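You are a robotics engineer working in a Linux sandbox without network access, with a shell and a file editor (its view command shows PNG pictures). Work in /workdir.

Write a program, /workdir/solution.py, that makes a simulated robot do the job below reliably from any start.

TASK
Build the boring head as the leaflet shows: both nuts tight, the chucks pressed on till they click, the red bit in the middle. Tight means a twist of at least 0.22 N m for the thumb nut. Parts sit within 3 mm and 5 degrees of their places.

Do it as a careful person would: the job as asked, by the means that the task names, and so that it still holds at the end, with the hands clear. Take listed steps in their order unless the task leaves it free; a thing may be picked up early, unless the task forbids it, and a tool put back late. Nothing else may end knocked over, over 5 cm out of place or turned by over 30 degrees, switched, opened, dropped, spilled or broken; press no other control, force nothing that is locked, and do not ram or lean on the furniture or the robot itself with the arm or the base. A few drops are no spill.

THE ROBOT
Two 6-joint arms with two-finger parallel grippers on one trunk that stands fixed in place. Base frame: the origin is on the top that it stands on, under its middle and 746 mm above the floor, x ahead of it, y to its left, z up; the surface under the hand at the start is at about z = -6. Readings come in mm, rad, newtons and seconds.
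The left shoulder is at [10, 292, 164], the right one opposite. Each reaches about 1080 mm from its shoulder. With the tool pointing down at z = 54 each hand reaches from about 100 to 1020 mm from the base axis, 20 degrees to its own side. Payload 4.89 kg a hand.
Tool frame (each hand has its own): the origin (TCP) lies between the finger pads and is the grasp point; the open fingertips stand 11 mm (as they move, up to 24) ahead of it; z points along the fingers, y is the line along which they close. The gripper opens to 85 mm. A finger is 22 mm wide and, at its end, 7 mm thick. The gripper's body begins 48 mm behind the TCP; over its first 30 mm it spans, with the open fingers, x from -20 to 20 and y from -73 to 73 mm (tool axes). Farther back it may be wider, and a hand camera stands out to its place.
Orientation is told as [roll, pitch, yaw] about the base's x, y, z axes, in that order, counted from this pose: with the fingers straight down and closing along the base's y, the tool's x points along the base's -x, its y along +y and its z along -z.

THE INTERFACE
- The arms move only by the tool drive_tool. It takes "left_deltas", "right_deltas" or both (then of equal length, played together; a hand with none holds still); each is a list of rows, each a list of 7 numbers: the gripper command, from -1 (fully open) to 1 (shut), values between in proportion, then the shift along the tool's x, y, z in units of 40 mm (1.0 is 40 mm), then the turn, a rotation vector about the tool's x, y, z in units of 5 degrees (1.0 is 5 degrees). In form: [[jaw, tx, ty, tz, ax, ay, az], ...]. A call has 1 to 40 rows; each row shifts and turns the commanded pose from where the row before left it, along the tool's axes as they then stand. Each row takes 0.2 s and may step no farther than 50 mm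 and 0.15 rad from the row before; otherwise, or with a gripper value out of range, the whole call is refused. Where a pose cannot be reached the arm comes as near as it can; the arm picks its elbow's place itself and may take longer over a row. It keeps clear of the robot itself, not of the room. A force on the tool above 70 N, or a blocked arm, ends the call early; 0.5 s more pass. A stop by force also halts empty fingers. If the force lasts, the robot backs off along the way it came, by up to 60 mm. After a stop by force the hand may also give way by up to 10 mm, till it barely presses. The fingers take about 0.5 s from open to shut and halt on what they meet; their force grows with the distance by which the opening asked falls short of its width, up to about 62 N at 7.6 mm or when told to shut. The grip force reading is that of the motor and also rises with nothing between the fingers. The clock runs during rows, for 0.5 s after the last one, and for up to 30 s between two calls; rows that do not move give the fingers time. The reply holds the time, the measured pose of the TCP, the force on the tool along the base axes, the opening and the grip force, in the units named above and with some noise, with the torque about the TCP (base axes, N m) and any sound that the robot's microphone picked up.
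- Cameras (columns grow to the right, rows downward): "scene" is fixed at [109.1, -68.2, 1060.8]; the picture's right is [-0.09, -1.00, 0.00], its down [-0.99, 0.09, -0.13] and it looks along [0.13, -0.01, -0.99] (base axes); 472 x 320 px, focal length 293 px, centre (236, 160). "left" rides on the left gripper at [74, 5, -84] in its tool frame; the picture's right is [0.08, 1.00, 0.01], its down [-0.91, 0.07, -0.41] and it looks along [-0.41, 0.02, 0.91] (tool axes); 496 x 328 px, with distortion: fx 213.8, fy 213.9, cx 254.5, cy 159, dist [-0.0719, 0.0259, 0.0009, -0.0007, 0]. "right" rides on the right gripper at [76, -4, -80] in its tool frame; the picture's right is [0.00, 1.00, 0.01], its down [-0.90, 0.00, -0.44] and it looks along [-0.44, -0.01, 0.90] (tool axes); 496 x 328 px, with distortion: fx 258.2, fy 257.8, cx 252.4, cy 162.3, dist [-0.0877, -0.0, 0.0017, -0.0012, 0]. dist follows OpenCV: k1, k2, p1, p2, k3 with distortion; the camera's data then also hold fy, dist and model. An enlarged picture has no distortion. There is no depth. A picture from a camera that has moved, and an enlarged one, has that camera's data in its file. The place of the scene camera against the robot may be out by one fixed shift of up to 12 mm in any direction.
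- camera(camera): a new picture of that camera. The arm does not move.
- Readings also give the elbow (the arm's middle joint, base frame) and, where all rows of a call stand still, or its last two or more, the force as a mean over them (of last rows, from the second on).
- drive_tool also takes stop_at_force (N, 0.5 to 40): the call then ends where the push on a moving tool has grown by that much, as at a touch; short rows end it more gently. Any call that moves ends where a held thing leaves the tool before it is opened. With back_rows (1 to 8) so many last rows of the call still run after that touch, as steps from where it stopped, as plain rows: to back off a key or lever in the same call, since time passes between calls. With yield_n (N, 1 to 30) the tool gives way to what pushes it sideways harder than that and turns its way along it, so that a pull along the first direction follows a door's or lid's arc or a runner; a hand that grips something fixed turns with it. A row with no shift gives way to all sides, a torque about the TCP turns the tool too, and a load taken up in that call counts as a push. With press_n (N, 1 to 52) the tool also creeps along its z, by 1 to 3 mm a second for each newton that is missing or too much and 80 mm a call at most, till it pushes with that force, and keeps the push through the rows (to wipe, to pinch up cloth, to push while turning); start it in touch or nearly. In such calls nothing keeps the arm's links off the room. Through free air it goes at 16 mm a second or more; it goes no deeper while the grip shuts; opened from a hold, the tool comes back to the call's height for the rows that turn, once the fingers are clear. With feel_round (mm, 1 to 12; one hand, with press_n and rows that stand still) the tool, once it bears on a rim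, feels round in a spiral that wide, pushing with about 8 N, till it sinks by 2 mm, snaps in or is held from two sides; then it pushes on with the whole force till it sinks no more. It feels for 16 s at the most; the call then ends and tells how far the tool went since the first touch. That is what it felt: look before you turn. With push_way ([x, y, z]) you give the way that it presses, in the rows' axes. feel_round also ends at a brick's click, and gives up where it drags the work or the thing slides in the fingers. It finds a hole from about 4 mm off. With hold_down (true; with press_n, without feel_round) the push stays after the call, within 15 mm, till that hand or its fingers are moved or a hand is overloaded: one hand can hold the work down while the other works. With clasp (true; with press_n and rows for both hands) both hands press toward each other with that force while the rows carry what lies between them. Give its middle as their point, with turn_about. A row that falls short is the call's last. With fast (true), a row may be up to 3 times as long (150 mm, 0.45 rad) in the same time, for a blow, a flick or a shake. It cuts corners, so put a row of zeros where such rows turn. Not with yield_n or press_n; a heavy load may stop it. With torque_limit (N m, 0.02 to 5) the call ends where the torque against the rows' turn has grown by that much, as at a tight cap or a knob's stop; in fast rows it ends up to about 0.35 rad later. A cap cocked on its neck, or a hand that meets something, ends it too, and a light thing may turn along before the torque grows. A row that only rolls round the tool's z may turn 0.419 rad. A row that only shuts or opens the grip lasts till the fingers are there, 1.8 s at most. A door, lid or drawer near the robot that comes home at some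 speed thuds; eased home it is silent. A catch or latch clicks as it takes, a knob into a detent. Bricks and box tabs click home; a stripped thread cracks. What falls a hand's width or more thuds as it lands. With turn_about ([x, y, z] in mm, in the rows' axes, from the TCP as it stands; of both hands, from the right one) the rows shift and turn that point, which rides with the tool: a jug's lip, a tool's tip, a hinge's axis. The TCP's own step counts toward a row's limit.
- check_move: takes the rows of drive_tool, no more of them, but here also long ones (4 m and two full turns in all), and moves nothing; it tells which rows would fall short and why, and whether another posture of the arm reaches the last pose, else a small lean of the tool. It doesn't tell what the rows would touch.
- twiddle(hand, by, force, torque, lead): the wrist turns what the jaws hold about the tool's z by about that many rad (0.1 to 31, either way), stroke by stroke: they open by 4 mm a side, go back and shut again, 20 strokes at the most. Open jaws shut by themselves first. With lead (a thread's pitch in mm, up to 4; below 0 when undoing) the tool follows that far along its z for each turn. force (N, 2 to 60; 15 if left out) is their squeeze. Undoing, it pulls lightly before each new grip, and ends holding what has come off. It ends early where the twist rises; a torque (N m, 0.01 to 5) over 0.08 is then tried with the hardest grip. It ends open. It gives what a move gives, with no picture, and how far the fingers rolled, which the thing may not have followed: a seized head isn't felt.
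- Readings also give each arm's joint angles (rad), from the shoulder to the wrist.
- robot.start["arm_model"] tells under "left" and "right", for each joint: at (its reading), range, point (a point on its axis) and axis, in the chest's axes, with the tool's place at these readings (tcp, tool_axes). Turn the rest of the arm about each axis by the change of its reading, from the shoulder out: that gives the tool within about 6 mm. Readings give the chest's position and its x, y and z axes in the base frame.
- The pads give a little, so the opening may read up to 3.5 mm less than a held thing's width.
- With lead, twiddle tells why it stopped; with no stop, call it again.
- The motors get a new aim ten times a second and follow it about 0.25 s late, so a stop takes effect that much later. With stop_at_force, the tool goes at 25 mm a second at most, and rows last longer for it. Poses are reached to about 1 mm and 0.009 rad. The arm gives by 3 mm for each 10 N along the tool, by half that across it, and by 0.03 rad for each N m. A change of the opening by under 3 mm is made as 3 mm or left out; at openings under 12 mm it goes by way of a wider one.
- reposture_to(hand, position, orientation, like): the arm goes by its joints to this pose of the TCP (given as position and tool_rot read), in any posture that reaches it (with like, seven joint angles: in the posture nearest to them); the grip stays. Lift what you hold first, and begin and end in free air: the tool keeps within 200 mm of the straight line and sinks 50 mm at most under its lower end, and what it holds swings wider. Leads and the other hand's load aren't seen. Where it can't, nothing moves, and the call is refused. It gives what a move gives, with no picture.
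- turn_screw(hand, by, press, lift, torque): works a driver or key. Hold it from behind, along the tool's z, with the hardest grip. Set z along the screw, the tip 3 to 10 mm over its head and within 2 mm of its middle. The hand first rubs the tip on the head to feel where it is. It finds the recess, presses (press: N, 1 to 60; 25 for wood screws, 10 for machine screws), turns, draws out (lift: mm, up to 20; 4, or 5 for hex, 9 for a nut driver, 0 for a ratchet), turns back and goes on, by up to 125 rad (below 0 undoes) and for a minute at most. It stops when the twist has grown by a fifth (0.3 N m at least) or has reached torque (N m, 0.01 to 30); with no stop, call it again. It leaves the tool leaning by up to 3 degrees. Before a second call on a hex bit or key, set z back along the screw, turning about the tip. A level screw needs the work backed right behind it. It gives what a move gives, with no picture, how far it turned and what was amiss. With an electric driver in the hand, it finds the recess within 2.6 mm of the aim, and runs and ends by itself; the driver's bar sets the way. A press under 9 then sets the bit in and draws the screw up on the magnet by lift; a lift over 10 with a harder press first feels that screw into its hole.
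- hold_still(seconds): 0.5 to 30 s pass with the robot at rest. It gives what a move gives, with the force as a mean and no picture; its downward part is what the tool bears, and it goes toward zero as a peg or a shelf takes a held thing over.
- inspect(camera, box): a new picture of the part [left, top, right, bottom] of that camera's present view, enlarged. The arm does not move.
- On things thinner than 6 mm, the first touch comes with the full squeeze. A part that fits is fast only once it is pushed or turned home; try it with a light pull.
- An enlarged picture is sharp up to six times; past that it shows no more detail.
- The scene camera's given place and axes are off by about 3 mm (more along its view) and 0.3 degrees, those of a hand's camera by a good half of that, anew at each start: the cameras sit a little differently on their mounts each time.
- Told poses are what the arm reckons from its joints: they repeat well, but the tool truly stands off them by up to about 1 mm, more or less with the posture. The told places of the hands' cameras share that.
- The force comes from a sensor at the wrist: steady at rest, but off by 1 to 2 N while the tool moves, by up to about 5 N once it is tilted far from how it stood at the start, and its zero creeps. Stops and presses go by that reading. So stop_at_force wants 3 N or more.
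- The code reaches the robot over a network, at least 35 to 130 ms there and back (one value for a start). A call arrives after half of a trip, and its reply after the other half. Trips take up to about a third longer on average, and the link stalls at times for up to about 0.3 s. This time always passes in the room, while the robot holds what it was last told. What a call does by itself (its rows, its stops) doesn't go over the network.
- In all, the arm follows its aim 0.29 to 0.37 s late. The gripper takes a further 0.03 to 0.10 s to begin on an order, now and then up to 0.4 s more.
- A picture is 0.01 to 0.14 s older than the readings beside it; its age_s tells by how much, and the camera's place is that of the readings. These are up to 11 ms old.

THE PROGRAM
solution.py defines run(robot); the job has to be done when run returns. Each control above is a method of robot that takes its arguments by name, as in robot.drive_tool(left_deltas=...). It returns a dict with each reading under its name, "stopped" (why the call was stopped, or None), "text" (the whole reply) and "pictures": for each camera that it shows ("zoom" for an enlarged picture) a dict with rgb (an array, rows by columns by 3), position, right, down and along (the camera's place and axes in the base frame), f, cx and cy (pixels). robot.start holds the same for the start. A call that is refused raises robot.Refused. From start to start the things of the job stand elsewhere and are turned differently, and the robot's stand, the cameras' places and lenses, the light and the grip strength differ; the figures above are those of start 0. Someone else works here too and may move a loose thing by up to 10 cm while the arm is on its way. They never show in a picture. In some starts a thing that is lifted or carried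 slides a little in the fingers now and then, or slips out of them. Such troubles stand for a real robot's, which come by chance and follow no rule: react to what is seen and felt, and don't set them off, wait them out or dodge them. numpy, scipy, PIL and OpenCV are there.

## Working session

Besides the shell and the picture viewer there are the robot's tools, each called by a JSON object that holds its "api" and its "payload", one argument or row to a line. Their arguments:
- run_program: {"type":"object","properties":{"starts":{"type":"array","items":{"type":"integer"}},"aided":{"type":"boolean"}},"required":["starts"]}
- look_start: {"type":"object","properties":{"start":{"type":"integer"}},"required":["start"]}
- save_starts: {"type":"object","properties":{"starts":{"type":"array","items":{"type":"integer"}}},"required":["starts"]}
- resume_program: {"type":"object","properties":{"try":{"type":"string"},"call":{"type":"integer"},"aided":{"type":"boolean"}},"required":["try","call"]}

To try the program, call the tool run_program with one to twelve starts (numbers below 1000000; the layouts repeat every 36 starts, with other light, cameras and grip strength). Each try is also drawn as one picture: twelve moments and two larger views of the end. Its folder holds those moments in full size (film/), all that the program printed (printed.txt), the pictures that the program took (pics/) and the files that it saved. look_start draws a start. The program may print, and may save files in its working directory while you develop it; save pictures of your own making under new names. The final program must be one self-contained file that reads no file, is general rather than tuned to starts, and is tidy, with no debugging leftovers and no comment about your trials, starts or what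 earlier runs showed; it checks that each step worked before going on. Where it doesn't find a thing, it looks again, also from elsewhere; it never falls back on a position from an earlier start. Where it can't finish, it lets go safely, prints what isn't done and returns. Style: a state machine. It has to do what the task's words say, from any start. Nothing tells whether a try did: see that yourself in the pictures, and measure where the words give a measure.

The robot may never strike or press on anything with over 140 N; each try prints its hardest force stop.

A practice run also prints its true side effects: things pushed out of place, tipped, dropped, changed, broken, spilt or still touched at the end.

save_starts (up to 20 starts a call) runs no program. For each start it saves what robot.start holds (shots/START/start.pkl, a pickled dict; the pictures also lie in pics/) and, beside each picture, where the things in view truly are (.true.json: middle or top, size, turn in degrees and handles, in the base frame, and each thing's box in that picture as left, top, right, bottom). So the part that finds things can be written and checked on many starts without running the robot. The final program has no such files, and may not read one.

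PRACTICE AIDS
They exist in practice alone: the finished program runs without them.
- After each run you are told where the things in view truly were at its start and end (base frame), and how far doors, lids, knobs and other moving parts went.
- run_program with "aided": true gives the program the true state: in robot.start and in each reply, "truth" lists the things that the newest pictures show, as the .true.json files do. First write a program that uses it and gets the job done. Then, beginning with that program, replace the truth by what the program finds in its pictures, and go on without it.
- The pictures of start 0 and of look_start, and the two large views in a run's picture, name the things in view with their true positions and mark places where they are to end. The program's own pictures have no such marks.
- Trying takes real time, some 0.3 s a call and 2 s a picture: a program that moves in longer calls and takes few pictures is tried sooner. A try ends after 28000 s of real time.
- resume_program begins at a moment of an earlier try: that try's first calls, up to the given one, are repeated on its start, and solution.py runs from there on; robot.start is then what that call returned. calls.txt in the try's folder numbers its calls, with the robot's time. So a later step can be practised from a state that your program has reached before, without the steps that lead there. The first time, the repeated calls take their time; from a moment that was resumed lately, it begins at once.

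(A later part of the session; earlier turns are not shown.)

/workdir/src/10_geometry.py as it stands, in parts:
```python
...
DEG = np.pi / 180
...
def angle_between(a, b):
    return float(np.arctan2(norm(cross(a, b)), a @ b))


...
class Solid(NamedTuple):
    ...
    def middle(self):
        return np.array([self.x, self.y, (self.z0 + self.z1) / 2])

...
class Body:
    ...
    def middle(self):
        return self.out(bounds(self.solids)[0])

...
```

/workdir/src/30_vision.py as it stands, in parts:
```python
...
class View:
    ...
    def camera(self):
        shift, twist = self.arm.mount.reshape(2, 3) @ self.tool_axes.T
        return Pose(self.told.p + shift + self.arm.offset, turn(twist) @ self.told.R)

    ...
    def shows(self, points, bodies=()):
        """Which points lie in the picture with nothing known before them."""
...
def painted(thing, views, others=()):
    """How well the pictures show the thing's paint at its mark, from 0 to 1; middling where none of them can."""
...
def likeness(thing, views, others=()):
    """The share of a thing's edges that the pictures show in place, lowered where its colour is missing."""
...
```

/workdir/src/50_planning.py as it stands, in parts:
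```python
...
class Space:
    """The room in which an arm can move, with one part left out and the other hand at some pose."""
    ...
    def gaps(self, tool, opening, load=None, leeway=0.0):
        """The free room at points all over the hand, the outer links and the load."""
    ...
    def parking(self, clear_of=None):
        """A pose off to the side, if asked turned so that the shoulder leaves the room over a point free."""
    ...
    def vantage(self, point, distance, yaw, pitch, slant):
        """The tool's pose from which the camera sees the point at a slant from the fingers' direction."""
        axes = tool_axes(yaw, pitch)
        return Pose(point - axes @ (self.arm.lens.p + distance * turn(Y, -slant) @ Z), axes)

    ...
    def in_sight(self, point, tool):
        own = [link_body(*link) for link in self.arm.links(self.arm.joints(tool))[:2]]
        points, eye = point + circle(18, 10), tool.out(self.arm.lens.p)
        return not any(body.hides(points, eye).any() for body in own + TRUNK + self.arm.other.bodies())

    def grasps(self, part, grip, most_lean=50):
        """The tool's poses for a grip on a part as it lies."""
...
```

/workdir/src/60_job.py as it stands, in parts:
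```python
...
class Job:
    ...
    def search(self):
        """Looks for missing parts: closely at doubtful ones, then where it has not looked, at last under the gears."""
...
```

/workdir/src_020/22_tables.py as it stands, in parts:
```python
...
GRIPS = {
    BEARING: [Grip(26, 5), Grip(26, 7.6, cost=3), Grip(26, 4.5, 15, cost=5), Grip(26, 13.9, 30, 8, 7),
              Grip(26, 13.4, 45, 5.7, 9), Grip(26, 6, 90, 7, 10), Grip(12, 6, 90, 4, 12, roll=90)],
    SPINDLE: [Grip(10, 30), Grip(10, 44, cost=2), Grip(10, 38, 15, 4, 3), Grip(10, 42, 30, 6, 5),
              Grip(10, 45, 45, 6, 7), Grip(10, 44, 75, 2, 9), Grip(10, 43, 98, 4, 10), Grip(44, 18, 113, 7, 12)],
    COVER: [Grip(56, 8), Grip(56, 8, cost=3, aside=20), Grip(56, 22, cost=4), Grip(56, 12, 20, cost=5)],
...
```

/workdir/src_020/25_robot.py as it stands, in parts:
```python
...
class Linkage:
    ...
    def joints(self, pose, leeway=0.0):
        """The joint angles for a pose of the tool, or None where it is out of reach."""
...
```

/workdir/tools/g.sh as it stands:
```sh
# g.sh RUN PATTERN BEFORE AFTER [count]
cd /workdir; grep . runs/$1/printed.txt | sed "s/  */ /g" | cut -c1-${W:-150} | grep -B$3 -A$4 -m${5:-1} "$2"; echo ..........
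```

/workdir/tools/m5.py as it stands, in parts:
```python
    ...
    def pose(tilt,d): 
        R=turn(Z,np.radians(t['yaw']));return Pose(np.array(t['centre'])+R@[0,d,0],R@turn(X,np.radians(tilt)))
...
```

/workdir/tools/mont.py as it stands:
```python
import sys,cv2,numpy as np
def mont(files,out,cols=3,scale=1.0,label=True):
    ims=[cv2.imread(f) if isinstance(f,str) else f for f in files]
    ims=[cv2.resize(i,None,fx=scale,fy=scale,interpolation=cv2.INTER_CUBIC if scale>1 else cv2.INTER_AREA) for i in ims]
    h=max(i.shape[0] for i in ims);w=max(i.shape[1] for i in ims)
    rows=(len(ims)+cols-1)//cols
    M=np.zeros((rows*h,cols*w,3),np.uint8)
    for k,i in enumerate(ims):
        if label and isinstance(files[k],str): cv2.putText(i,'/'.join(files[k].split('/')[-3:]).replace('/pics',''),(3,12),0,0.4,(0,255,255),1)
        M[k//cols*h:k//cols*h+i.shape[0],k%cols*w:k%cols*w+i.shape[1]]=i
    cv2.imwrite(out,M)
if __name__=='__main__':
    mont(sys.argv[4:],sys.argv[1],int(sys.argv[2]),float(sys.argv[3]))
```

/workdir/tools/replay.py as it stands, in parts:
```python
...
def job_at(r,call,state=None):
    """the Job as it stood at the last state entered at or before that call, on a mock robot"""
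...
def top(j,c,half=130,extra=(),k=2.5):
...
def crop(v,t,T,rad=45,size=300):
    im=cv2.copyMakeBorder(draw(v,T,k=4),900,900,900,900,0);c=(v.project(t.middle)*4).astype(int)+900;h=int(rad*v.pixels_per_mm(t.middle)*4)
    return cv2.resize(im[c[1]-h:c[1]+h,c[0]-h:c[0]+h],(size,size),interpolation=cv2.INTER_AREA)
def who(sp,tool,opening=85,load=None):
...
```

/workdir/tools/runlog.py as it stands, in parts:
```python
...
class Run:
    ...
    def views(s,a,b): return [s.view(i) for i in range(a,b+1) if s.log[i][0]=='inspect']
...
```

```bash
cd /workdir; W=140 sh tools/g.sh 021_start13 "DOUBT: chuck 0.52" 14 3; grep -h "confirm.*bit" runs/021_start13/printed.txt | grep -v " 0.00 " | cut -c1-140 | head -20;  grep -m1 found runs/021_start13/printed.txt | cut -c1-1500; W=140 sh tools/g.sh 021_start17 "DOUBT: chuck 0.49" 48 2
```

```text
 plans 33 3.3s 16.3 (18, 24, 46, -0.5) o31 False
 confirm chuck 0.69 [137. -44.2 5.4] t93 y-163 moved [-0.4 -0. 0.3] TRUE[-1. 0.2 0.6] t93
1566s #756 >APPROACH r chuck
 plans 35 2.8s 16.3 (18, 24, 46, -0.5) o31 False
 confirm chuck 0.69 [136.9 -44.2 5.4] t93 y-163 moved [-0. -0. 0.] TRUE[-0.9 0.2 0.6] t93
 plans 35 3.4s 16.1 (18, 24, 46, -0.5) o31 False
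1578s #761 >PICK r chuck
 #762 dr stop_5 p[154.8 -38.7 23.2] F[-1 -2 -2] o31.4 
1586s #766 >LAY_DOWN r chuck
 #769 dr stop_4 p[186.2 -50. 35.8] F[-1 0 1] o16.8 TOUCH 
1597s #772 >EXAMINE r chuck
 plans 23 0.6s 1.7 (18, 20, 0, 0) o31 True
 plans 23 0.5s 1.4 (18, 20, 0, 0) o31 True
 confirm chuck 0.52 [196. -66. 17.6] t0 y-0 moved [ 0.5 -0.2 0.1] TRUE[-0. -0. 0.4] t0
DOUBT: chuck 0.52 [196. -66. 17.6] t0 y-0
1605s #778 >SEARCH r chuck
 found LACKS ['chuck', 'black bit']
1609s #784 >SEARCH r chuck
..........
   confirm black bit 0.26 [475.8 -56.5  29.5] t91 y90 moved [0. 0. 0.] TRUE[-108.8 -309.5    3.5] t0
   confirm red bit 0.34 [ 375.  -396.3   47.1] t0 y0 moved [0. 0. 0.] TRUE[ -7.   -7.7 -14.1] t0
   confirm black bit 0.48 [ 370.3 -439.7   47.7] t0 y-0 moved [-5.6 -6.8  0.4] TRUE[ -1.3  -2.3 -14.7] t0
   confirm black bit 0.48 [ 368.6 -365.5   46. ] t0 y-0 moved [-5.4 -5.3 -1.2] TRUE[ -1.6  -0.5 -13. ] t0
   confirm black bit 0.49 [ 367.9 -365.8   44.6] t1 y0 moved [10.2 -3.1 -2.4] TRUE[ -0.9  -0.2 -11.6] t0
   confirm black bit 0.34 [346.1 -30.8  29. ] t91 y-85 moved [0. 0. 0.] TRUE[  20.9 -335.2    4. ] t0
   confirm black bit 0.43 [ 366.7 -365.3   47.1] t0 y-0 moved [-2.7 -8.3 -0.1] TRUE[  0.3  -0.7 -14.1] t0
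   confirm black bit 0.47 [ 369.6 -441.3   46.9] t0 y0 moved [ 9.5 -7.3 -0.4] TRUE[ -0.6  -0.7 -13.9] t0
   confirm black bit 0.46 [ 369.7 -364.4   48.8] t0 y0 moved [-7.7 -2.8  1.4] TRUE[ -2.7  -1.6 -15.8] t0
   confirm black bit 0.46 [ 351.1 -149.4    1.3] t94 y-92 moved [ -6.5  -3.9 -56. ] TRUE[  15.9 -216.6   31.7] t0
   confirm black bit 0.48 [ 369.2 -366.8   47.9] t0 y-0 moved [-10.4  -2.1   0.9] TRUE[ -2.2   0.8 -14.9] t0
   confirm black bit 0.42 [ 365.8 -366.    48.4] t0 y0 moved [ 4.7 -7.3  1.1] TRUE[  1.2  -0.  -15.4] t0
   confirm black bit 0.46 [ 533.1 -218.9    4. ] t88 y-101 moved [3.1 7.7 3.6] TRUE[-166.1 -147.1   29. ] t0
   found housing 1.00 [311.6 -87.6  33.7] t0 y91; leaflet 0.62 [624.7 -82.1 123.6] t60 y171; stand 0.79 [355.3 183.5   5.8] t0 y91; cover 0.72 [441.6 -70.1  10.6] t0 y91; spindle 0.65 [98.1 -7.  27. ] t0 y2; spindle 0.65 [ 83.3 168.8  26. ] t0 y5; spindle 0.55 [179.  164.3  26.2] t0 y1; bearing 0.81 [ 245.3 -105.4    1.4] t0 y0; bearing 0.68 [173.9  59.1   1.5] t0 y0; bearing 0.62 [ 408.5 -275.     1.6] t0 y0; nut 0.83 [236.7 182.4   3.5] t0 y-0; nut 0.75 [ 175.7 -249.2    3.5] t0 y-0; chuck 0.63 [136.8 -44.6   5.7] t93 y-163; chuck 0.63 [436.7 148.3   6.3] t93 y13; chuck 0.60 [ 232.1 -266.6    4.1] t93 y4; washer 0.59 [-26.2 314.2   3.3] t37 y90; washer 0.45 [ 366.3 -287.6    3.9] t37 y90; black bit 0.58 [ 370.  -443.5   29. ] t0 y0; red bit 0.46 [ 369.5 -405.2   28.9] t0 y-0 LACKS ['washer', 'red bit', 'black bit']
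 confirm chuck 0.70 [ 211.7 -126.5 3.5] t93 y54 moved [ 0.3 -0.2 0. ] TRUE[ 0.3 -0.5 -0.5] t93
 plans 5 2.0s 39.6 (18, 49, 90, 4) o27 False
1231s #555 >PICK r chuck
 #556 dr stop_5 p[ 196.1 -149.1 22.5] F[0 0 0] o26.4 
 #558 dr p[ 196.1 -149.1 77.5] F[0 0 0] o0.0 the held thing left the tool 
PICK: the chuck has slipped from the fingers
1236s #558 >RECOVER r chuck
1239s #561 >EXAMINE r chuck
 plans 8 3.1s 46.6 (18, 30, 90, 2.2) o33 False
 plans 17 2.7s 38.0 (18, 49, 90, 4) o33 False
 confirm chuck 0.72 [ 201.9 -132.5 3.5] t93 y51 moved [-0.1 7.5 0.1] TRUE[ 0.1 -0.5 -1.5] t92
1264s #570 >APPROACH l chuck
 plans 11 3.3s 39.5 (18, 30, 90, 2.2) o33 False
 confirm chuck 0.71 [ 202. -132.6 3.5] t93 y51 moved [ 0.1 -0.1 0. ] TRUE[-0. -0.4 -1.5] t92
 plans 11 3.4s 39.4 (18, 30, 90, 2.2) o33 False
1275s #575 >PICK l chuck
 #576 dr stop_5 p[ 191.6 -136.1 24.1] F[-1 0 0] o32.9 
 #578 dr p[ 193.1 -135.5 78.4] F[-1 0 -1] o0.0 the held thing left the tool 
PICK: the chuck has slipped from the fingers
1281s #578 >RECOVER l chuck
1284s #581 >EXAMINE l chuck
 plans 40 3.3s 36.2 (18, 30, 90, 7) o33 False
 plans 56 3.7s 36.3 (18, 30, 90, 7) o33 False
 confirm chuck 0.68 [ 462.1 -159.3 3.5] t93 y134 moved [-0.2 0.1 0.5] TRUE[ 0.9 0.3 -0.5] t93
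1307s #589 >APPROACH r chuck
 plans 64 4.2s 36.0 (18, 30, 90, 7) o33 False
 confirm chuck 0.69 [ 462.2 -159.2 3.5] t93 y134 moved [0.1 0.1 0. ] TRUE[ 0.8 0.2 -0.5] t93
 plans 64 3.7s 35.6 (18, 30, 90, 7) o33 False
1321s #594 >PICK r chuck
 #595 dr stop_5 p[ 469.4 -164.7 20.4] F[0 0 1] o32.9 
1328s #599 >LAY_DOWN r chuck
 #602 dr stop_4 p[ 397.7 -192. 20.4] F[0 0 0] o18.8 TOUCH 
1335s #605 >EXAMINE r chuck
 plans 46 3.7s 36.2 (18, 30, 90, 7) o33 False
 plans 59 2.8s 16.3 (18, 24, 46, -0.5) o33 False
 confirm chuck 0.67 [ 389.3 -186.9 3.5] t93 y121 moved [-3.5 -2.1 0.1] TRUE[ 0.7 -0.1 -1.5] t92
1346s #611 >APPROACH r chuck
 plans 59 3.0s 16.5 (18, 24, 46, -0.5) o33 False
 confirm chuck 0.66 [ 389.4 -186.8 3.5] t93 y121 moved [0.1 0.1 0. ] TRUE[ 0.6 -0.2 -1.5] t92
 plans 59 2.9s 15.8 (18, 24, 46, -0.5) o33 False
1362s #616 >PICK r chuck
 #617 dr stop_5 p[ 399.3 -203.1 19.7] F[-1 -1 0] o32.9 
1369s #621 >LAY_DOWN r chuck
 #624 dr stop_4 p[ 392.7 -178. 34.4] F[0 0 1] o17.2 TOUCH 
1379s #627 >EXAMINE r chuck
 plans 23 0.6s 1.6 (18, 20, 0, 0) o33 True
 plans 22 0.6s 1.4 (18, 20, 0, 0) o33 True
 confirm chuck 0.49 [ 383.1 -194.2 16.8] t0 y-0 moved [-0.5 -1.5 0.7] TRUE[-0.1 0.2 0.2] t0
DOUBT: chuck 0.49 [ 383.1 -194.2 16.8] t0 y-0
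1387s #633 >SEARCH r chuck
 found black bit 0.64 [ 312.1 -396.3 33.3] t0 y-0 LACKS ['chuck']
..........
```

```bash
cd /workdir; cat tools/env.py; cat tools/tight.py | head -30; grep -h "confirm chuck.* t0 " runs/02[01]_*/printed.txt | awk '{print $3}' | sort | uniq -c | awk '{printf "%s:%s ",$2,$1}'; echo;  grep -h "confirm black bit.* t0 " runs/02[01]_*/printed.txt | awk '{print $4}' | sort | uniq -c | awk '{printf "%s:%s ",$2,$1}'
```

```text
import sys,glob,pickle,time,json
sys.path.insert(0,'/workdir/tools')
from mont import mont
for f in sorted(glob.glob('/workdir/src/[0-8]*.py')): exec(compile(open(f).read(),f,'exec'))
np.set_printoptions(precision=2,suppress=True,linewidth=200)
cv2.setNumThreads(1)
NAMES={'ball bearing':BEARING,'geared spindle':SPINDLE,'thumb nut':NUT,'quick chuck':CHUCK,'gear cover':COVER,'thick washer':WASHER,'red dowel bit':RED_BIT,'black dowel bit':BLACK_BIT}
def draw(v,things,others=(),k=2,block=False):
    im=cv2.resize(v.rgb[:,:,::-1],None,fx=k,fy=k,interpolation=cv2.INTER_CUBIC)
    if block:
        g=np.stack(np.meshgrid(np.arange(4,v.size[0]-4,6),np.arange(4,v.size[1]-4,6)),-1).reshape(-1,2);c=v.camera;d=np.c_[(g-v.centre)/v.f,np.ones(len(g))]@c.R.T;P=c.p+d*(-c.p[2]/d[:,2:])
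        for a in g[~v.shows(P)]: cv2.circle(im,tuple((a*k).astype(int)),1,(255,0,255),-1)
    for t in things:
        for a in v.project(v.outline(t,[o for o in others if o is not t])[0]):cv2.circle(im,tuple(np.round((a*k+(k-1)/2)*16).astype(int)),10,(0,255,0),-1,cv2.LINE_AA,4)
    return im
class FA:
    def __init__(s): s.mount=np.zeros(6);s.offset=np.zeros(3)
def views_from(log,names=None):
    arms={'left':FA(),'right':FA()};vs=[]
    for e in log:
        if names and e['name'] not in names: continue
        p=dict(e['pic'])
        if p['rgb'].ndim<3:p['rgb']=cv2.imdecode(p['rgb'],1)
        a=arms[e['hand']];a.pose=Pose(e['p'],e['R']);sd=1 if e['hand']=='left' else -1;L=Linkage(sd);O=Linkage(-sd)
        b=TRUNK+[Body(a.pose,finger_solids(e['open']))]+[link_body(*l) for l in L.links(np.delete(e['q'],2))[:2]+O.links(O.joints(Pose([380,-sd*520,400],tool_axes(0))))[:2]]
        vs.append(View(p,a,b))
    return vs,arms
def true_thing(t,s):
    R=attitude(t['yaw']*DEG,t['tilt']*DEG);return Thing(NAMES[t['name']],Pose(np.array(t['centre'])-R[:,2]*t['size'][2]/2,R),s)
# how often is there no plan for a part that touches something?
exec(open('/workdir/tools/replay.py').read())
def try_part(j,t):
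    j.part=t;j.todo=[s for s in SEATS if s.kind is t.kind];out=[]
    for a in j.arms:
        parked=Space(a.other,j.scene).parking(t.middle);out.append(Space(a,j.scene,other_at=parked).plans(t,j.seat_poses()))
    return out
def brief(o): return [(len(p),p and (round(float(p[0].cost)),tuple(p[0].grip)[:4],round(p[0].opening),p[0].direct)) for p in o]
if __name__=='__main__':
    r=Run(sys.argv[1]);j=job_at(r,99999,'EXAMINE');sc=j.scene;rng=np.random.default_rng(1);ims=[]
    for t in sc.loose(CHUCK): print(t.middle,brief(try_part(j,t)))
    sc.things=[t for t in sc.things if t.kind is not CHUCK];n=0;N=int(sys.argv[2])
    while n<N:
        p=Chart.GRID[sc.top][rng.integers(sc.top.sum())]+sc.table*Z;t=Thing(CHUCK,Pose(R=attitude(rng.uniform(0,6.28),93*DEG)),sc.scale).resting(p)
        if not 0<min(b.distance(t.surface(3)).min() for b in sc.large+TRUNK if b not in sc.of(LEAFLET))<3 or abs(p[1])>450 or p[0]<20: continue
        n+=1;sc.things.append(t);o=try_part(j,t)
        if sum(map(len,o))<3: print(t.middle,round(t.pose.yaw/DEG),brief(o));ims.append(top(j,t.middle,100,k=1.2))
        sc.things.remove(t)
    while len(ims)%6:ims.append(0*ims[0])
    cv2.imwrite(f'out/{sys.argv[3]}.png',np.vstack([np.hstack(ims[i:i+6]) for i in range(0,len(ims),6)]))
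0.00:3 0.24:1 0.28:1 0.35:1 0.46:1 0.49:1 0.50:1 0.52:2 0.55:1 0.57:1 0.60:3 0.62:1 0.64:2 0.66:1 0.67:4 0.68:4 0.69:4 0.70:2 0.71:2 0.72:4 0.73:5 0.74:3 0.75:3 0.76:3 0.77:6 0.78:8 0.79:13 0.80:8 0.81:10 0.82:3 0.83:1 0.84:1 0.85:2 
0.00:2 0.42:1 0.43:1 0.46:1 0.47:1 0.48:3 0.57:1 0.59:3 0.63:2 0.64:4 0.65:3 0.66:5 0.67:6 0.68:6 0.69:5 0.70:7 0.71:5 0.72:3 0.73:2 
```

```bash
cd /workdir; export OMP_NUM_THREADS=1 OPENBLAS_NUM_THREADS=1; cat > /tmp/a.py <<'E'
exec(open('/workdir/tools/replay.py').read())
ims=[]
for name,c in (('021_start13',778),('021_start17',633)):
    r=Run(name);j=job_at(r,c);t=j.part
    for v in r.views(c-6,c):
        print(name,round(angle_between(v.camera.p-t.middle,Z)/DEG),norm(v.camera.p-t.middle).round(),painted(t,[v]),likeness(t,[v]))
        ims.append(crop(v,t,[t],35))
cv2.imwrite('out/a.png',np.hstack(ims))
E
python3 /tmp/a.py; cat tools/bench.py
```

```text
021_start13 3 177.0 0.27 0.5690679860714871
021_start13 23 177.0 0.18629004061222076 0.48414317662511563
021_start17 3 176.0 0.27 0.5933501198590596
021_start17 23 177.0 0.1588662713766098 0.4537696187679323
# replays the survey pictures of runs and compares what is found with the truth
exec(open('/workdir/tools/replay.py').read())
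def survey_of(name):
    r=Run(name);c=int(re.search(r'#(\d+) >CALIBRATE',r.txt)[1]);e=int(re.search(r'#(\d+) >(EXAMINE|SEARCH)',r.txt)[1])
    V=r.views(3,c);sc=Scene();sc.table,sc.scale=r.table,r.scale
    m=re.search(r'fit calibrate housing \S+ \[.*?\] t0 y(\S+)',r.txt)
    h=Thing(HOUSING,Pose(r.hp,attitude(float(m[1])*DEG)),r.scale);h.score=1;sc.things=[h]
    sc.place_bench(Pose(h.pose.p,attitude(wrap(h.pose.yaw-np.pi/2,np.pi))));sc.find_large(V)
    T=[]
    for i in range(0,e):
        T+=[t for t in r.truth(i) if not any(norm(u.middle-t.middle)<9 and u.kind is t.kind for u in T)]
    return r,V,sc,T
if __name__=='__main__':
  for name in sys.argv[1:]:
    r,V,sc,T=survey_of(name);R=[];ad=sc.admit;sc.admit=lambda x:(R.extend(x),ad(x));t0=time.time();sc.find_small(V,10)
    ok=lambda t:any(u.kind is t.kind and norm(u.middle-t.middle)<6 for u in T)
    f=lambda t:f'{t.kind.name} {t.score:.2f} {t.middle.round()} t{t.pose.tilt/DEG:.0f}'
    print(name,len(T),f'{time.time()-t0:.0f}s','FALSE?',[f(t) for t in sc.loose(*GRIPS) if not ok(t)],'MISSED',[f(u) for u in T if not any(u.kind is t.kind and norm(u.middle-t.middle)<6 for t in sc.things)],flush=True)
    pickle.dump([(t.kind.name,ok(t),t.score,painted(t,views_of(t,V),sc.large),t.pose.tilt/DEG,t.middle) for t in R],open(f'out/bench_{name}.pkl','wb'))
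```

View /workdir/out/a.png

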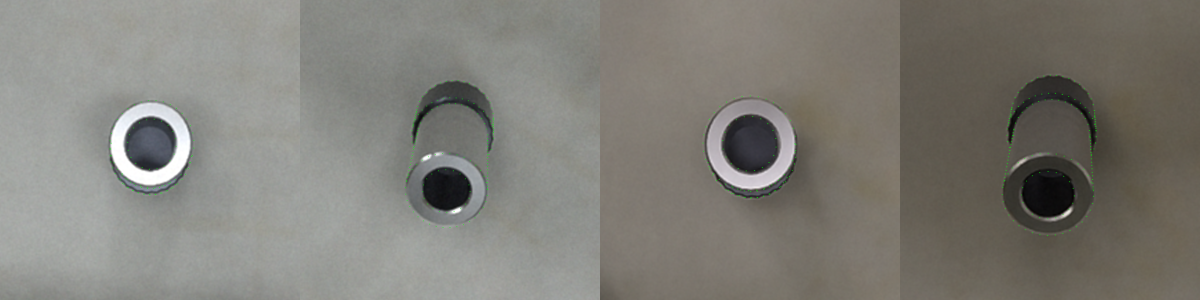

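```bash
cd /workdir; export OMP_NUM_THREADS=1 OPENBLAS_NUM_THREADS=1; cat > /tmp/a.py <<'E'
exec(open('/workdir/tools/replay.py').read())
rows=[]
for name,pat in (('021_start7','no way to take the chuck'),('021_start15','met something over the chuck'),('021_start16','no way to take the washer'),('021_start11','no place from which')):
    r=Run(name);c=int(re.search(pat+r'.*\n\d+s #(\d+) >RECOVER',r.txt)[1]);j=job_at(r,c);t=j.part
    V=[v for v in r.views(3,c)[::-1] if v.shows(t.middle[None])[0]][:2]
    print(name,c,t.middle,t.pose.z,[v.i for v in V],r.table)
    rows.append(np.vstack([cv2.resize(top(j,t.middle,110),(330,330))]+[crop(v,t,[t],70,330) for v in (V*2)[:2]]))
cv2.imwrite('out/a.png',np.hstack(rows))
E
python3 /tmp/a.py
```

```text
021_start7 594 [ 292.03 -172.28    5.93] [-1.   -0.01 -0.05] [594, 591] -4.7
021_start15 642 [ 182.   -423.68    8.51] [-0.42  0.9  -0.05] [640, 637] -1.5
021_start16 477 [ 138.71 -249.16   -6.19] [0. 0. 1.] [477, 473] -8.0
021_start11 628 [  92.41 -307.53    7.86] [-0.9  -0.44 -0.05] [11] -1.4
```

View /workdir/out/a.png

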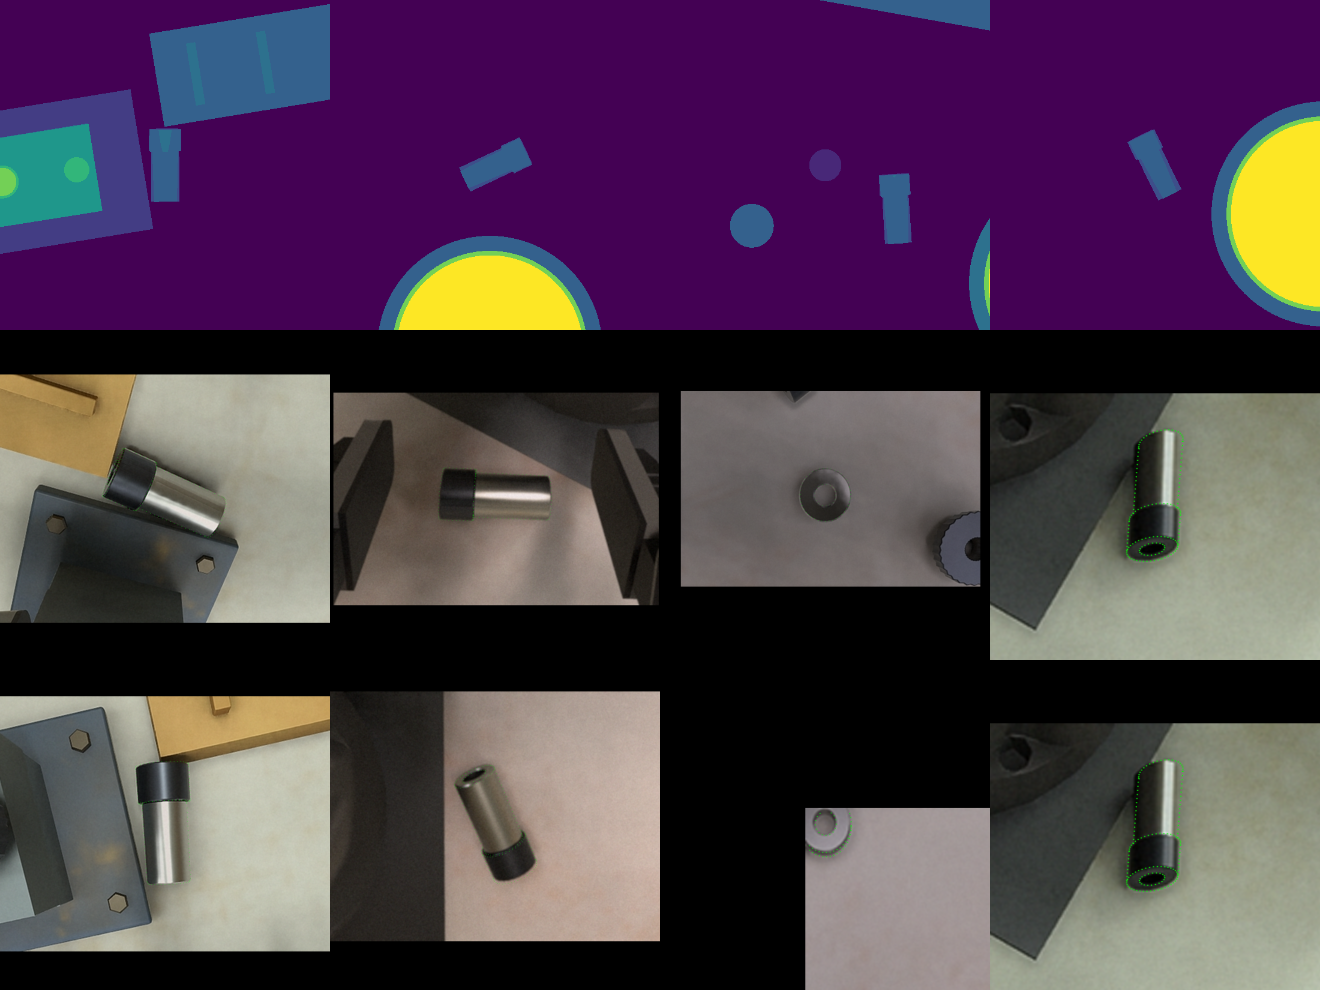

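```bash
cd /workdir; export OMP_NUM_THREADS=1 OPENBLAS_NUM_THREADS=1; W=170 sh tools/g.sh 021_start16 "no way to take the washer" 7 8;  W=170 sh tools/g.sh 021_start15 "met something over the chuck" 6 0; cat > /tmp/a.py <<'E'
exec(open('/workdir/tools/replay.py').read())
import collections
for name,pat in (('021_start7','no way to take the chuck'),('021_start15','met something over the chuck'),('021_start16','no way to take the washer'),('021_start11','no place from which')):
    r=Run(name);c=int(re.search(pat+r'.*\n\d+s #(\d+) >RECOVER',r.txt)[1]);j=job_at(r,c);t=j.part
    print('==',name)
    for a in j.arms[name[-2:]!='11':]:
        parked=Space(a.other,j.scene).parking(t.middle);sp=Space(a,j.scene,t,parked)
        for g in GRIPS[t.kind]:
            T=list(sp.grasps(t,g,62))
            if T:
                w=g.width*t.scale+4.5;T.sort(key=lambda x:-sp.gaps(x,w).min())
                print(a.name[0],tuple(g)[:4],g.aside,[who(sp,x,w) if a.joints(x) is not None else 'ik' for x in T[:2]])
E
python3 /tmp/a.py
```

```text
 found washer 0.73 [ 138.3 -249.6 -6. ] t0 y0 LACKS []
764s #474 >EXAMINE r washer
 plans 0 0.3s
 plans 0 0.0s
 confirm washer 0.78 [ 138.7 -249.2 -6.2] t0 y0 moved [ 0.4 0.4 -0.2] 
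779s #477 >APPROACH r washer
 plans 0 0.0s
APPROACH: the right hand has no way to take the washer
779s #477 >RECOVER r washer
783s #480 >EXAMINE r washer
 plans 0 0.3s
 plans 0 0.0s
 confirm washer 0.82 [ 138.9 -249.2 -6.2] t0 y0 moved [ 0.2 -0. 0. ] TRUE[0.1 0.2 0.2] t0
802s #488 >APPROACH l washer
 plans 0 0.2s
APPROACH: the left hand has no way to take the washer
..........
 plans 1 0.4s 54.0 (46, 23, 90, 5) o59 False
 confirm chuck 0.69 [ 182. -423.7 8.5] t93 y-65 moved [0.1 0.1 0. ] TRUE[-0. -0.3 0.5] t93
 plans 1 0.4s 53.2 (46, 23, 90, 5) o59 False
 x 3 right hand would fall short: row 3 (row 3: the arm would meet the robot's body; short by 54.0 mm and 0.0 rad; another posture of the arm reaches the l
1394s #641 >PICK r chuck
 #642 dr stop_5 p[ 185.4 -420.2 82.2] F[2 1 1] o59.2 ["right hand out of reach, approached as far as the arm can: row 2 (row 2: the arm would meet the robot's body; short
PICK: the fingers met something over the chuck
..........
== 021_start7
r (18, 24, 46, -0.5) 0 [(-14, 'housing', 'hand'), (-14, 'housing', 'hand')]
r (18, 36, 46, -0.5) 0 [(-8, 'cover', 'hand'), (-8, 'cover', 'hand')]
r (18, 30, 90, 7) 0 [(-7, 'cover', 'hand'), (-7, 'cover', 'hand')]
r (18, 28, 65, 3) 0 [(-16, 'cover', 'hand'), (-16, 'cover', 'hand')]
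r (21, 4, 90, 7) 0 [(-6, 'nut', 'hand'), (-6, 'nut', 'hand')]
r (18, 43, 90, 7) 0 [(-6, 'cover', 'hand'), (-6, 'cover', 'hand')]
r (18, 30, 90, 2.2) 0 [(-3, 'nut', 'hand'), (-3, 'nut', 'hand')]
r (18, 34, 115, 3) 0 [(-4, 'nut', 'hand'), (-5, 'self/table', 'hand')]
r (21, 8, 115, 4) 0 [(-3, 'rack', 'hand'), (-3, 'cover', 'hand')]
r (18, 41, 65, 3) 0 [(-14, 'housing', 'hand'), (-14, 'housing', 'hand')]
r (18, 36, 135, -1) 0 [(-3, 'rack', 'hand'), (-3, 'cover', 'hand')]
r (21, 12, 135, 1) 0 [(-3, 'rack', 'hand'), (-7, 'housing', 'hand')]
r (21, -3, 90, 4) 0 [(-9, 'rack', 'hand'), (-9, 'rack', 'hand')]
r (18, 49, 90, 4) 0 [(-8, 'nut', 'hand'), (-8, 'nut', 'hand')]
r (46, 23, 90, 7) 0 [(-9, 'rack', 'hand'), (-9, 'rack', 'hand')]
r (46, 23, 90, 7) 6 [(-7, 'rack', 'hand'), (-7, 'rack', 'hand')]
r (46, 23, 90, 1.5) 0 [(-6, 'rack', 'hand'), (-6, 'rack', 'hand')]
r (46, 23, 90, 5) 11 [(-3, 'rack', 'hand'), (-3, 'rack', 'hand')]
== 021_start15
r (18, 24, 46, -0.5) 0 [(-21, 'self/table', 'hand'), (-21, 'self/table', 'hand')]
r (18, 36, 46, -0.5) 0 [(-22, 'self/table', 'hand'), (-22, 'self/table', 'hand')]
r (18, 30, 90, 7) 0 [(-8, 'self/table', 'hand'), (-8, 'self/table', 'hand')]
r (18, 28, 65, 3) 0 [(-11, 'self/table', 'hand'), (-11, 'self/table', 'hand')]
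r (21, 4, 90, 7) 0 [(-8, 'self/table', 'hand'), (-8, 'self/table', 'hand')]
r (18, 43, 90, 7) 0 [(-9, 'self/table', 'hand'), (-9, 'self/table', 'hand')]
r (18, 30, 90, 2.2) 0 [(-5, 'self/table', 'hand'), (-5, 'self/table', 'hand')]
r (18, 34, 115, 3) 0 [(-5, 'self/table', 'hand'), (-5, 'self/table', 'hand')]
r (21, 8, 115, 4) 0 [(-6, 'self/table', 'hand'), (-6, 'self/table', 'hand')]
r (18, 41, 65, 3) 0 [(-12, 'self/table', 'hand'), (-12, 'self/table', 'hand')]
r (18, 36, 135, -1) 0 [(-2, 'self/table', 'hand'), (-5, 'self/table', 'hand')]
r (21, 12, 135, 1) 0 [(-2, 'self/table', 'hand'), (-2, 'self/table', 'hand')]
r (21, -3, 90, 4) 0 [(-6, 'self/table', 'hand'), (-6, 'self/table', 'hand')]
r (18, 49, 90, 4) 0 [(-7, 'self/table', 'hand'), (-7, 'self/table', 'hand')]
r (46, 23, 90, 7) 0 [(-4, 'self/table', 'hand'), (-5, 'black bit', 'hand')]
r (46, 23, 90, 7) 6 [(1, 'self/table', 'hand'), (-4, 'black bit', 'hand')]
r (46, 23, 90, 1.5) 0 [(0, 'self/table', 'hand'), (-4, 'black bit', 'hand')]
r (46, 23, 90, 5) 11 [(5, 'self/table', 'hand'), (-1, 'rack', 'hand')]
== 021_start16
r (22, 1.1, 0, 0) 0 ['ik', 'ik']
r (22, 1.1, 0, 0) 6 ['ik', 'ik']
r (22, 3.6, 15, 0) 0 ['ik', 'ik']
== 021_start11
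l (18, 24, 46, -0.5) 0 [(-26, 'body-7', 'link4'), (-26, 'body-7', 'link4')]
l (18, 36, 46, -0.5) 0 [(-34, 'body-7', 'link4'), (-34, 'body-7', 'link4')]
l (18, 30, 90, 7) 0 [(-43, 'body-11', 'link5'), (-43, 'body-11', 'link5')]
l (18, 28, 65, 3) 0 [(-35, 'body-7', 'hand'), (-35, 'body-7', 'hand')]
l (21, 4, 90, 7) 0 [(-43, 'body-7', 'hand'), (-43, 'body-7', 'hand')]
l (18, 43, 90, 7) 0 [(-39, 'body-11', 'link5'), (-39, 'body-11', 'link5')]
l (18, 30, 90, 2.2) 0 [(-45, 'body-11', 'link5'), (-45, 'body-11', 'link5')]
l (18, 34, 115, 3) 0 [(-24, 'body-7', 'hand'), (-33, 'body-9', 'hand')]
l (21, 8, 115, 4) 0 [(-10, 'body-7', 'hand'), (-23, 'body-7', 'hand')]
l (18, 41, 65, 3) 0 [(-28, 'body-7', 'hand'), (-28, 'body-7', 'hand')]
l (18, 36, 135, -1) 0 [(-13, 'body-7', 'hand'), (-17, 'self/table', 'hand')]
l (21, 12, 135, 1) 0 [(-7, 'self/table', 'hand'), (-12, 'body-7', 'hand')]
l (21, -3, 90, 4) 0 [(-44, 'body-7', 'hand'), (-44, 'body-7', 'hand')]
l (18, 49, 90, 4) 0 [(-36, 'body-11', 'link5'), (-36, 'body-11', 'link5')]
l (46, 23, 90, 7) 0 [(-44, 'body-11', 'link5'), (-54, 'body-7', 'hand')]
l (46, 23, 90, 7) 6 [(-45, 'body-11', 'link5'), (-46, 'body-11', 'link5')]
l (46, 23, 90, 1.5) 0 [(-46, 'body-11', 'link5'), (-54, 'body-7', 'hand')]
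l (46, 23, 90, 5) 11 [(-44, 'body-11', 'link5'), (-47, 'body-7', 'hand')]
r (18, 24, 46, -0.5) 0 ['ik', 'ik']
r (18, 36, 46, -0.5) 0 ['ik', 'ik']
r (18, 30, 90, 7) 0 [(-9, 'self/table', 'hand'), (-9, 'self/table', 'hand')]
r (18, 28, 65, 3) 0 ['ik', 'ik']
r (21, 4, 90, 7) 0 [(-9, 'self/table', 'hand'), (-9, 'self/table', 'hand')]
r (18, 43, 90, 7) 0 [(-10, 'self/table', 'hand'), (-10, 'self/table', 'hand')]
r (18, 30, 90, 2.2) 0 [(-6, 'self/table', 'hand'), (-6, 'self/table', 'hand')]
r (18, 34, 115, 3) 0 [(-6, 'self/table', 'hand'), (-6, 'self/table', 'hand')]
r (21, 8, 115, 4) 0 [(-6, 'self/table', 'hand'), (-6, 'self/table', 'hand')]
r (18, 41, 65, 3) 0 ['ik', 'ik']
r (18, 36, 135, -1) 0 [(-2, 'self/table', 'hand'), (-2, 'self/table', 'hand')]
r (21, 12, 135, 1) 0 [(-3, 'self/table', 'hand'), (-3, 'self/table', 'hand')]
r (21, -3, 90, 4) 0 [(-6, 'self/table', 'hand'), (-6, 'self/table', 'hand')]
r (18, 49, 90, 4) 0 [(-8, 'self/table', 'hand'), (-8, 'self/table', 'hand')]
r (46, 23, 90, 7) 0 [(-4, 'self/table', 'hand'), (-4, 'self/table', 'hand')]
r (46, 23, 90, 7) 6 [(0, 'self/table', 'hand'), (0, 'self/table', 'hand')]
r (46, 23, 90, 1.5) 0 [(-1, 'self/table', 'hand'), (-1, 'self/table', 'hand')]
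r (46, 23, 90, 5) 11 [(6, 'self/table', 'hand'), (5, 'self/table', 'hand')]
```

```bash
cd /workdir; export OMP_NUM_THREADS=1 OPENBLAS_NUM_THREADS=1; W=170 sh tools/g.sh 021_start11 "no place from which" 5 8; cat > /tmp/a.py <<'E'
exec(open('/workdir/tools/replay.py').read())
import collections
for name,pat in (('021_start11','no place from which'),):
    r=Run(name);c=int(re.search(pat+r'.*\n\d+s #(\d+) >RECOVER',r.txt)[1]);j=job_at(r,c);t=j.part
    for a in j.arms:
        parked=Space(a.other,j.scene).parking(t.middle);sp=Space(a,j.scene,None,parked)
        for p,s in ((18,14),(0,22),(-22,22),(0,0),(20,0),(35,0),(45,22),(45,0),(-45,5)):
            C=collections.Counter()
            for yaw,f in product(range(0,360,30),(0,1,2)):
                tool=sp.vantage(t.middle,177+80*f,yaw*DEG,p*DEG,s*DEG)
                C['ik' if a.joints(tool) is None else 'gap' if sp.gaps(tool,85).min()<12 else 'hid' if not sp.in_sight(t.middle,tool) else f'ok{f}']+=1
            print(a.name,p,s,dict(C))
E
python3 /tmp/a.py
```

```text
The chuck at +0 mm is seated.
 checked TRUE[ 0.2 -0.4 -0.3] t0
1379s #628 >EXAMINE r chuck
 plans 0 0.6s
 plans 3 0.7s 53.9 (46, 23, 90, 5) o58 False
EXAMINE: there is no place from which to see the chuck
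1379s #628 >RECOVER r chuck
1384s #631 >EXAMINE r chuck
 plans 0 0.7s
 plans 3 0.6s 54.0 (46, 23, 90, 5) o58 False
EXAMINE: there is no place from which to see the chuck
1384s #631 >RECOVER r chuck
1388s #634 >EXAMINE r chuck
 plans 0 0.7s
..........
left 18 14 {'gap': 33, 'ik': 3}
left 0 22 {'gap': 36}
left -22 22 {'gap': 26, 'ik': 7, 'ok2': 3}
left 0 0 {'gap': 36}
left 20 0 {'gap': 22, 'ok1': 1, 'ok2': 3, 'ik': 10}
left 35 0 {'gap': 16, 'ok1': 4, 'ok2': 3, 'ik': 13}
left 45 22 {'gap': 20, 'ok1': 1, 'ok2': 2, 'ik': 13}
left 45 0 {'gap': 16, 'ok2': 3, 'ok1': 2, 'ik': 15}
left -45 5 {'gap': 21, 'ik': 12, 'ok2': 3}
right 18 14 {'gap': 16, 'hid': 1, 'ik': 19}
right 0 22 {'ik': 36}
right -22 22 {'ik': 22, 'gap': 14}
right 0 0 {'ik': 24, 'gap': 11, 'hid': 1}
right 20 0 {'gap': 18, 'ok1': 2, 'hid': 2, 'ok0': 2, 'ok2': 1, 'ik': 11}
right 35 0 {'gap': 19, 'ok1': 3, 'ok2': 4, 'ok0': 2, 'ik': 7, 'hid': 1}
right 45 22 {'gap': 15, 'ok1': 4, 'ok2': 4, 'ok0': 4, 'ik': 8, 'hid': 1}
right 45 0 {'gap': 24, 'ok2': 4, 'ok1': 2, 'ik': 6}
right -45 5 {'ik': 19, 'gap': 13, 'ok0': 1, 'ok1': 2, 'ok2': 1}
```

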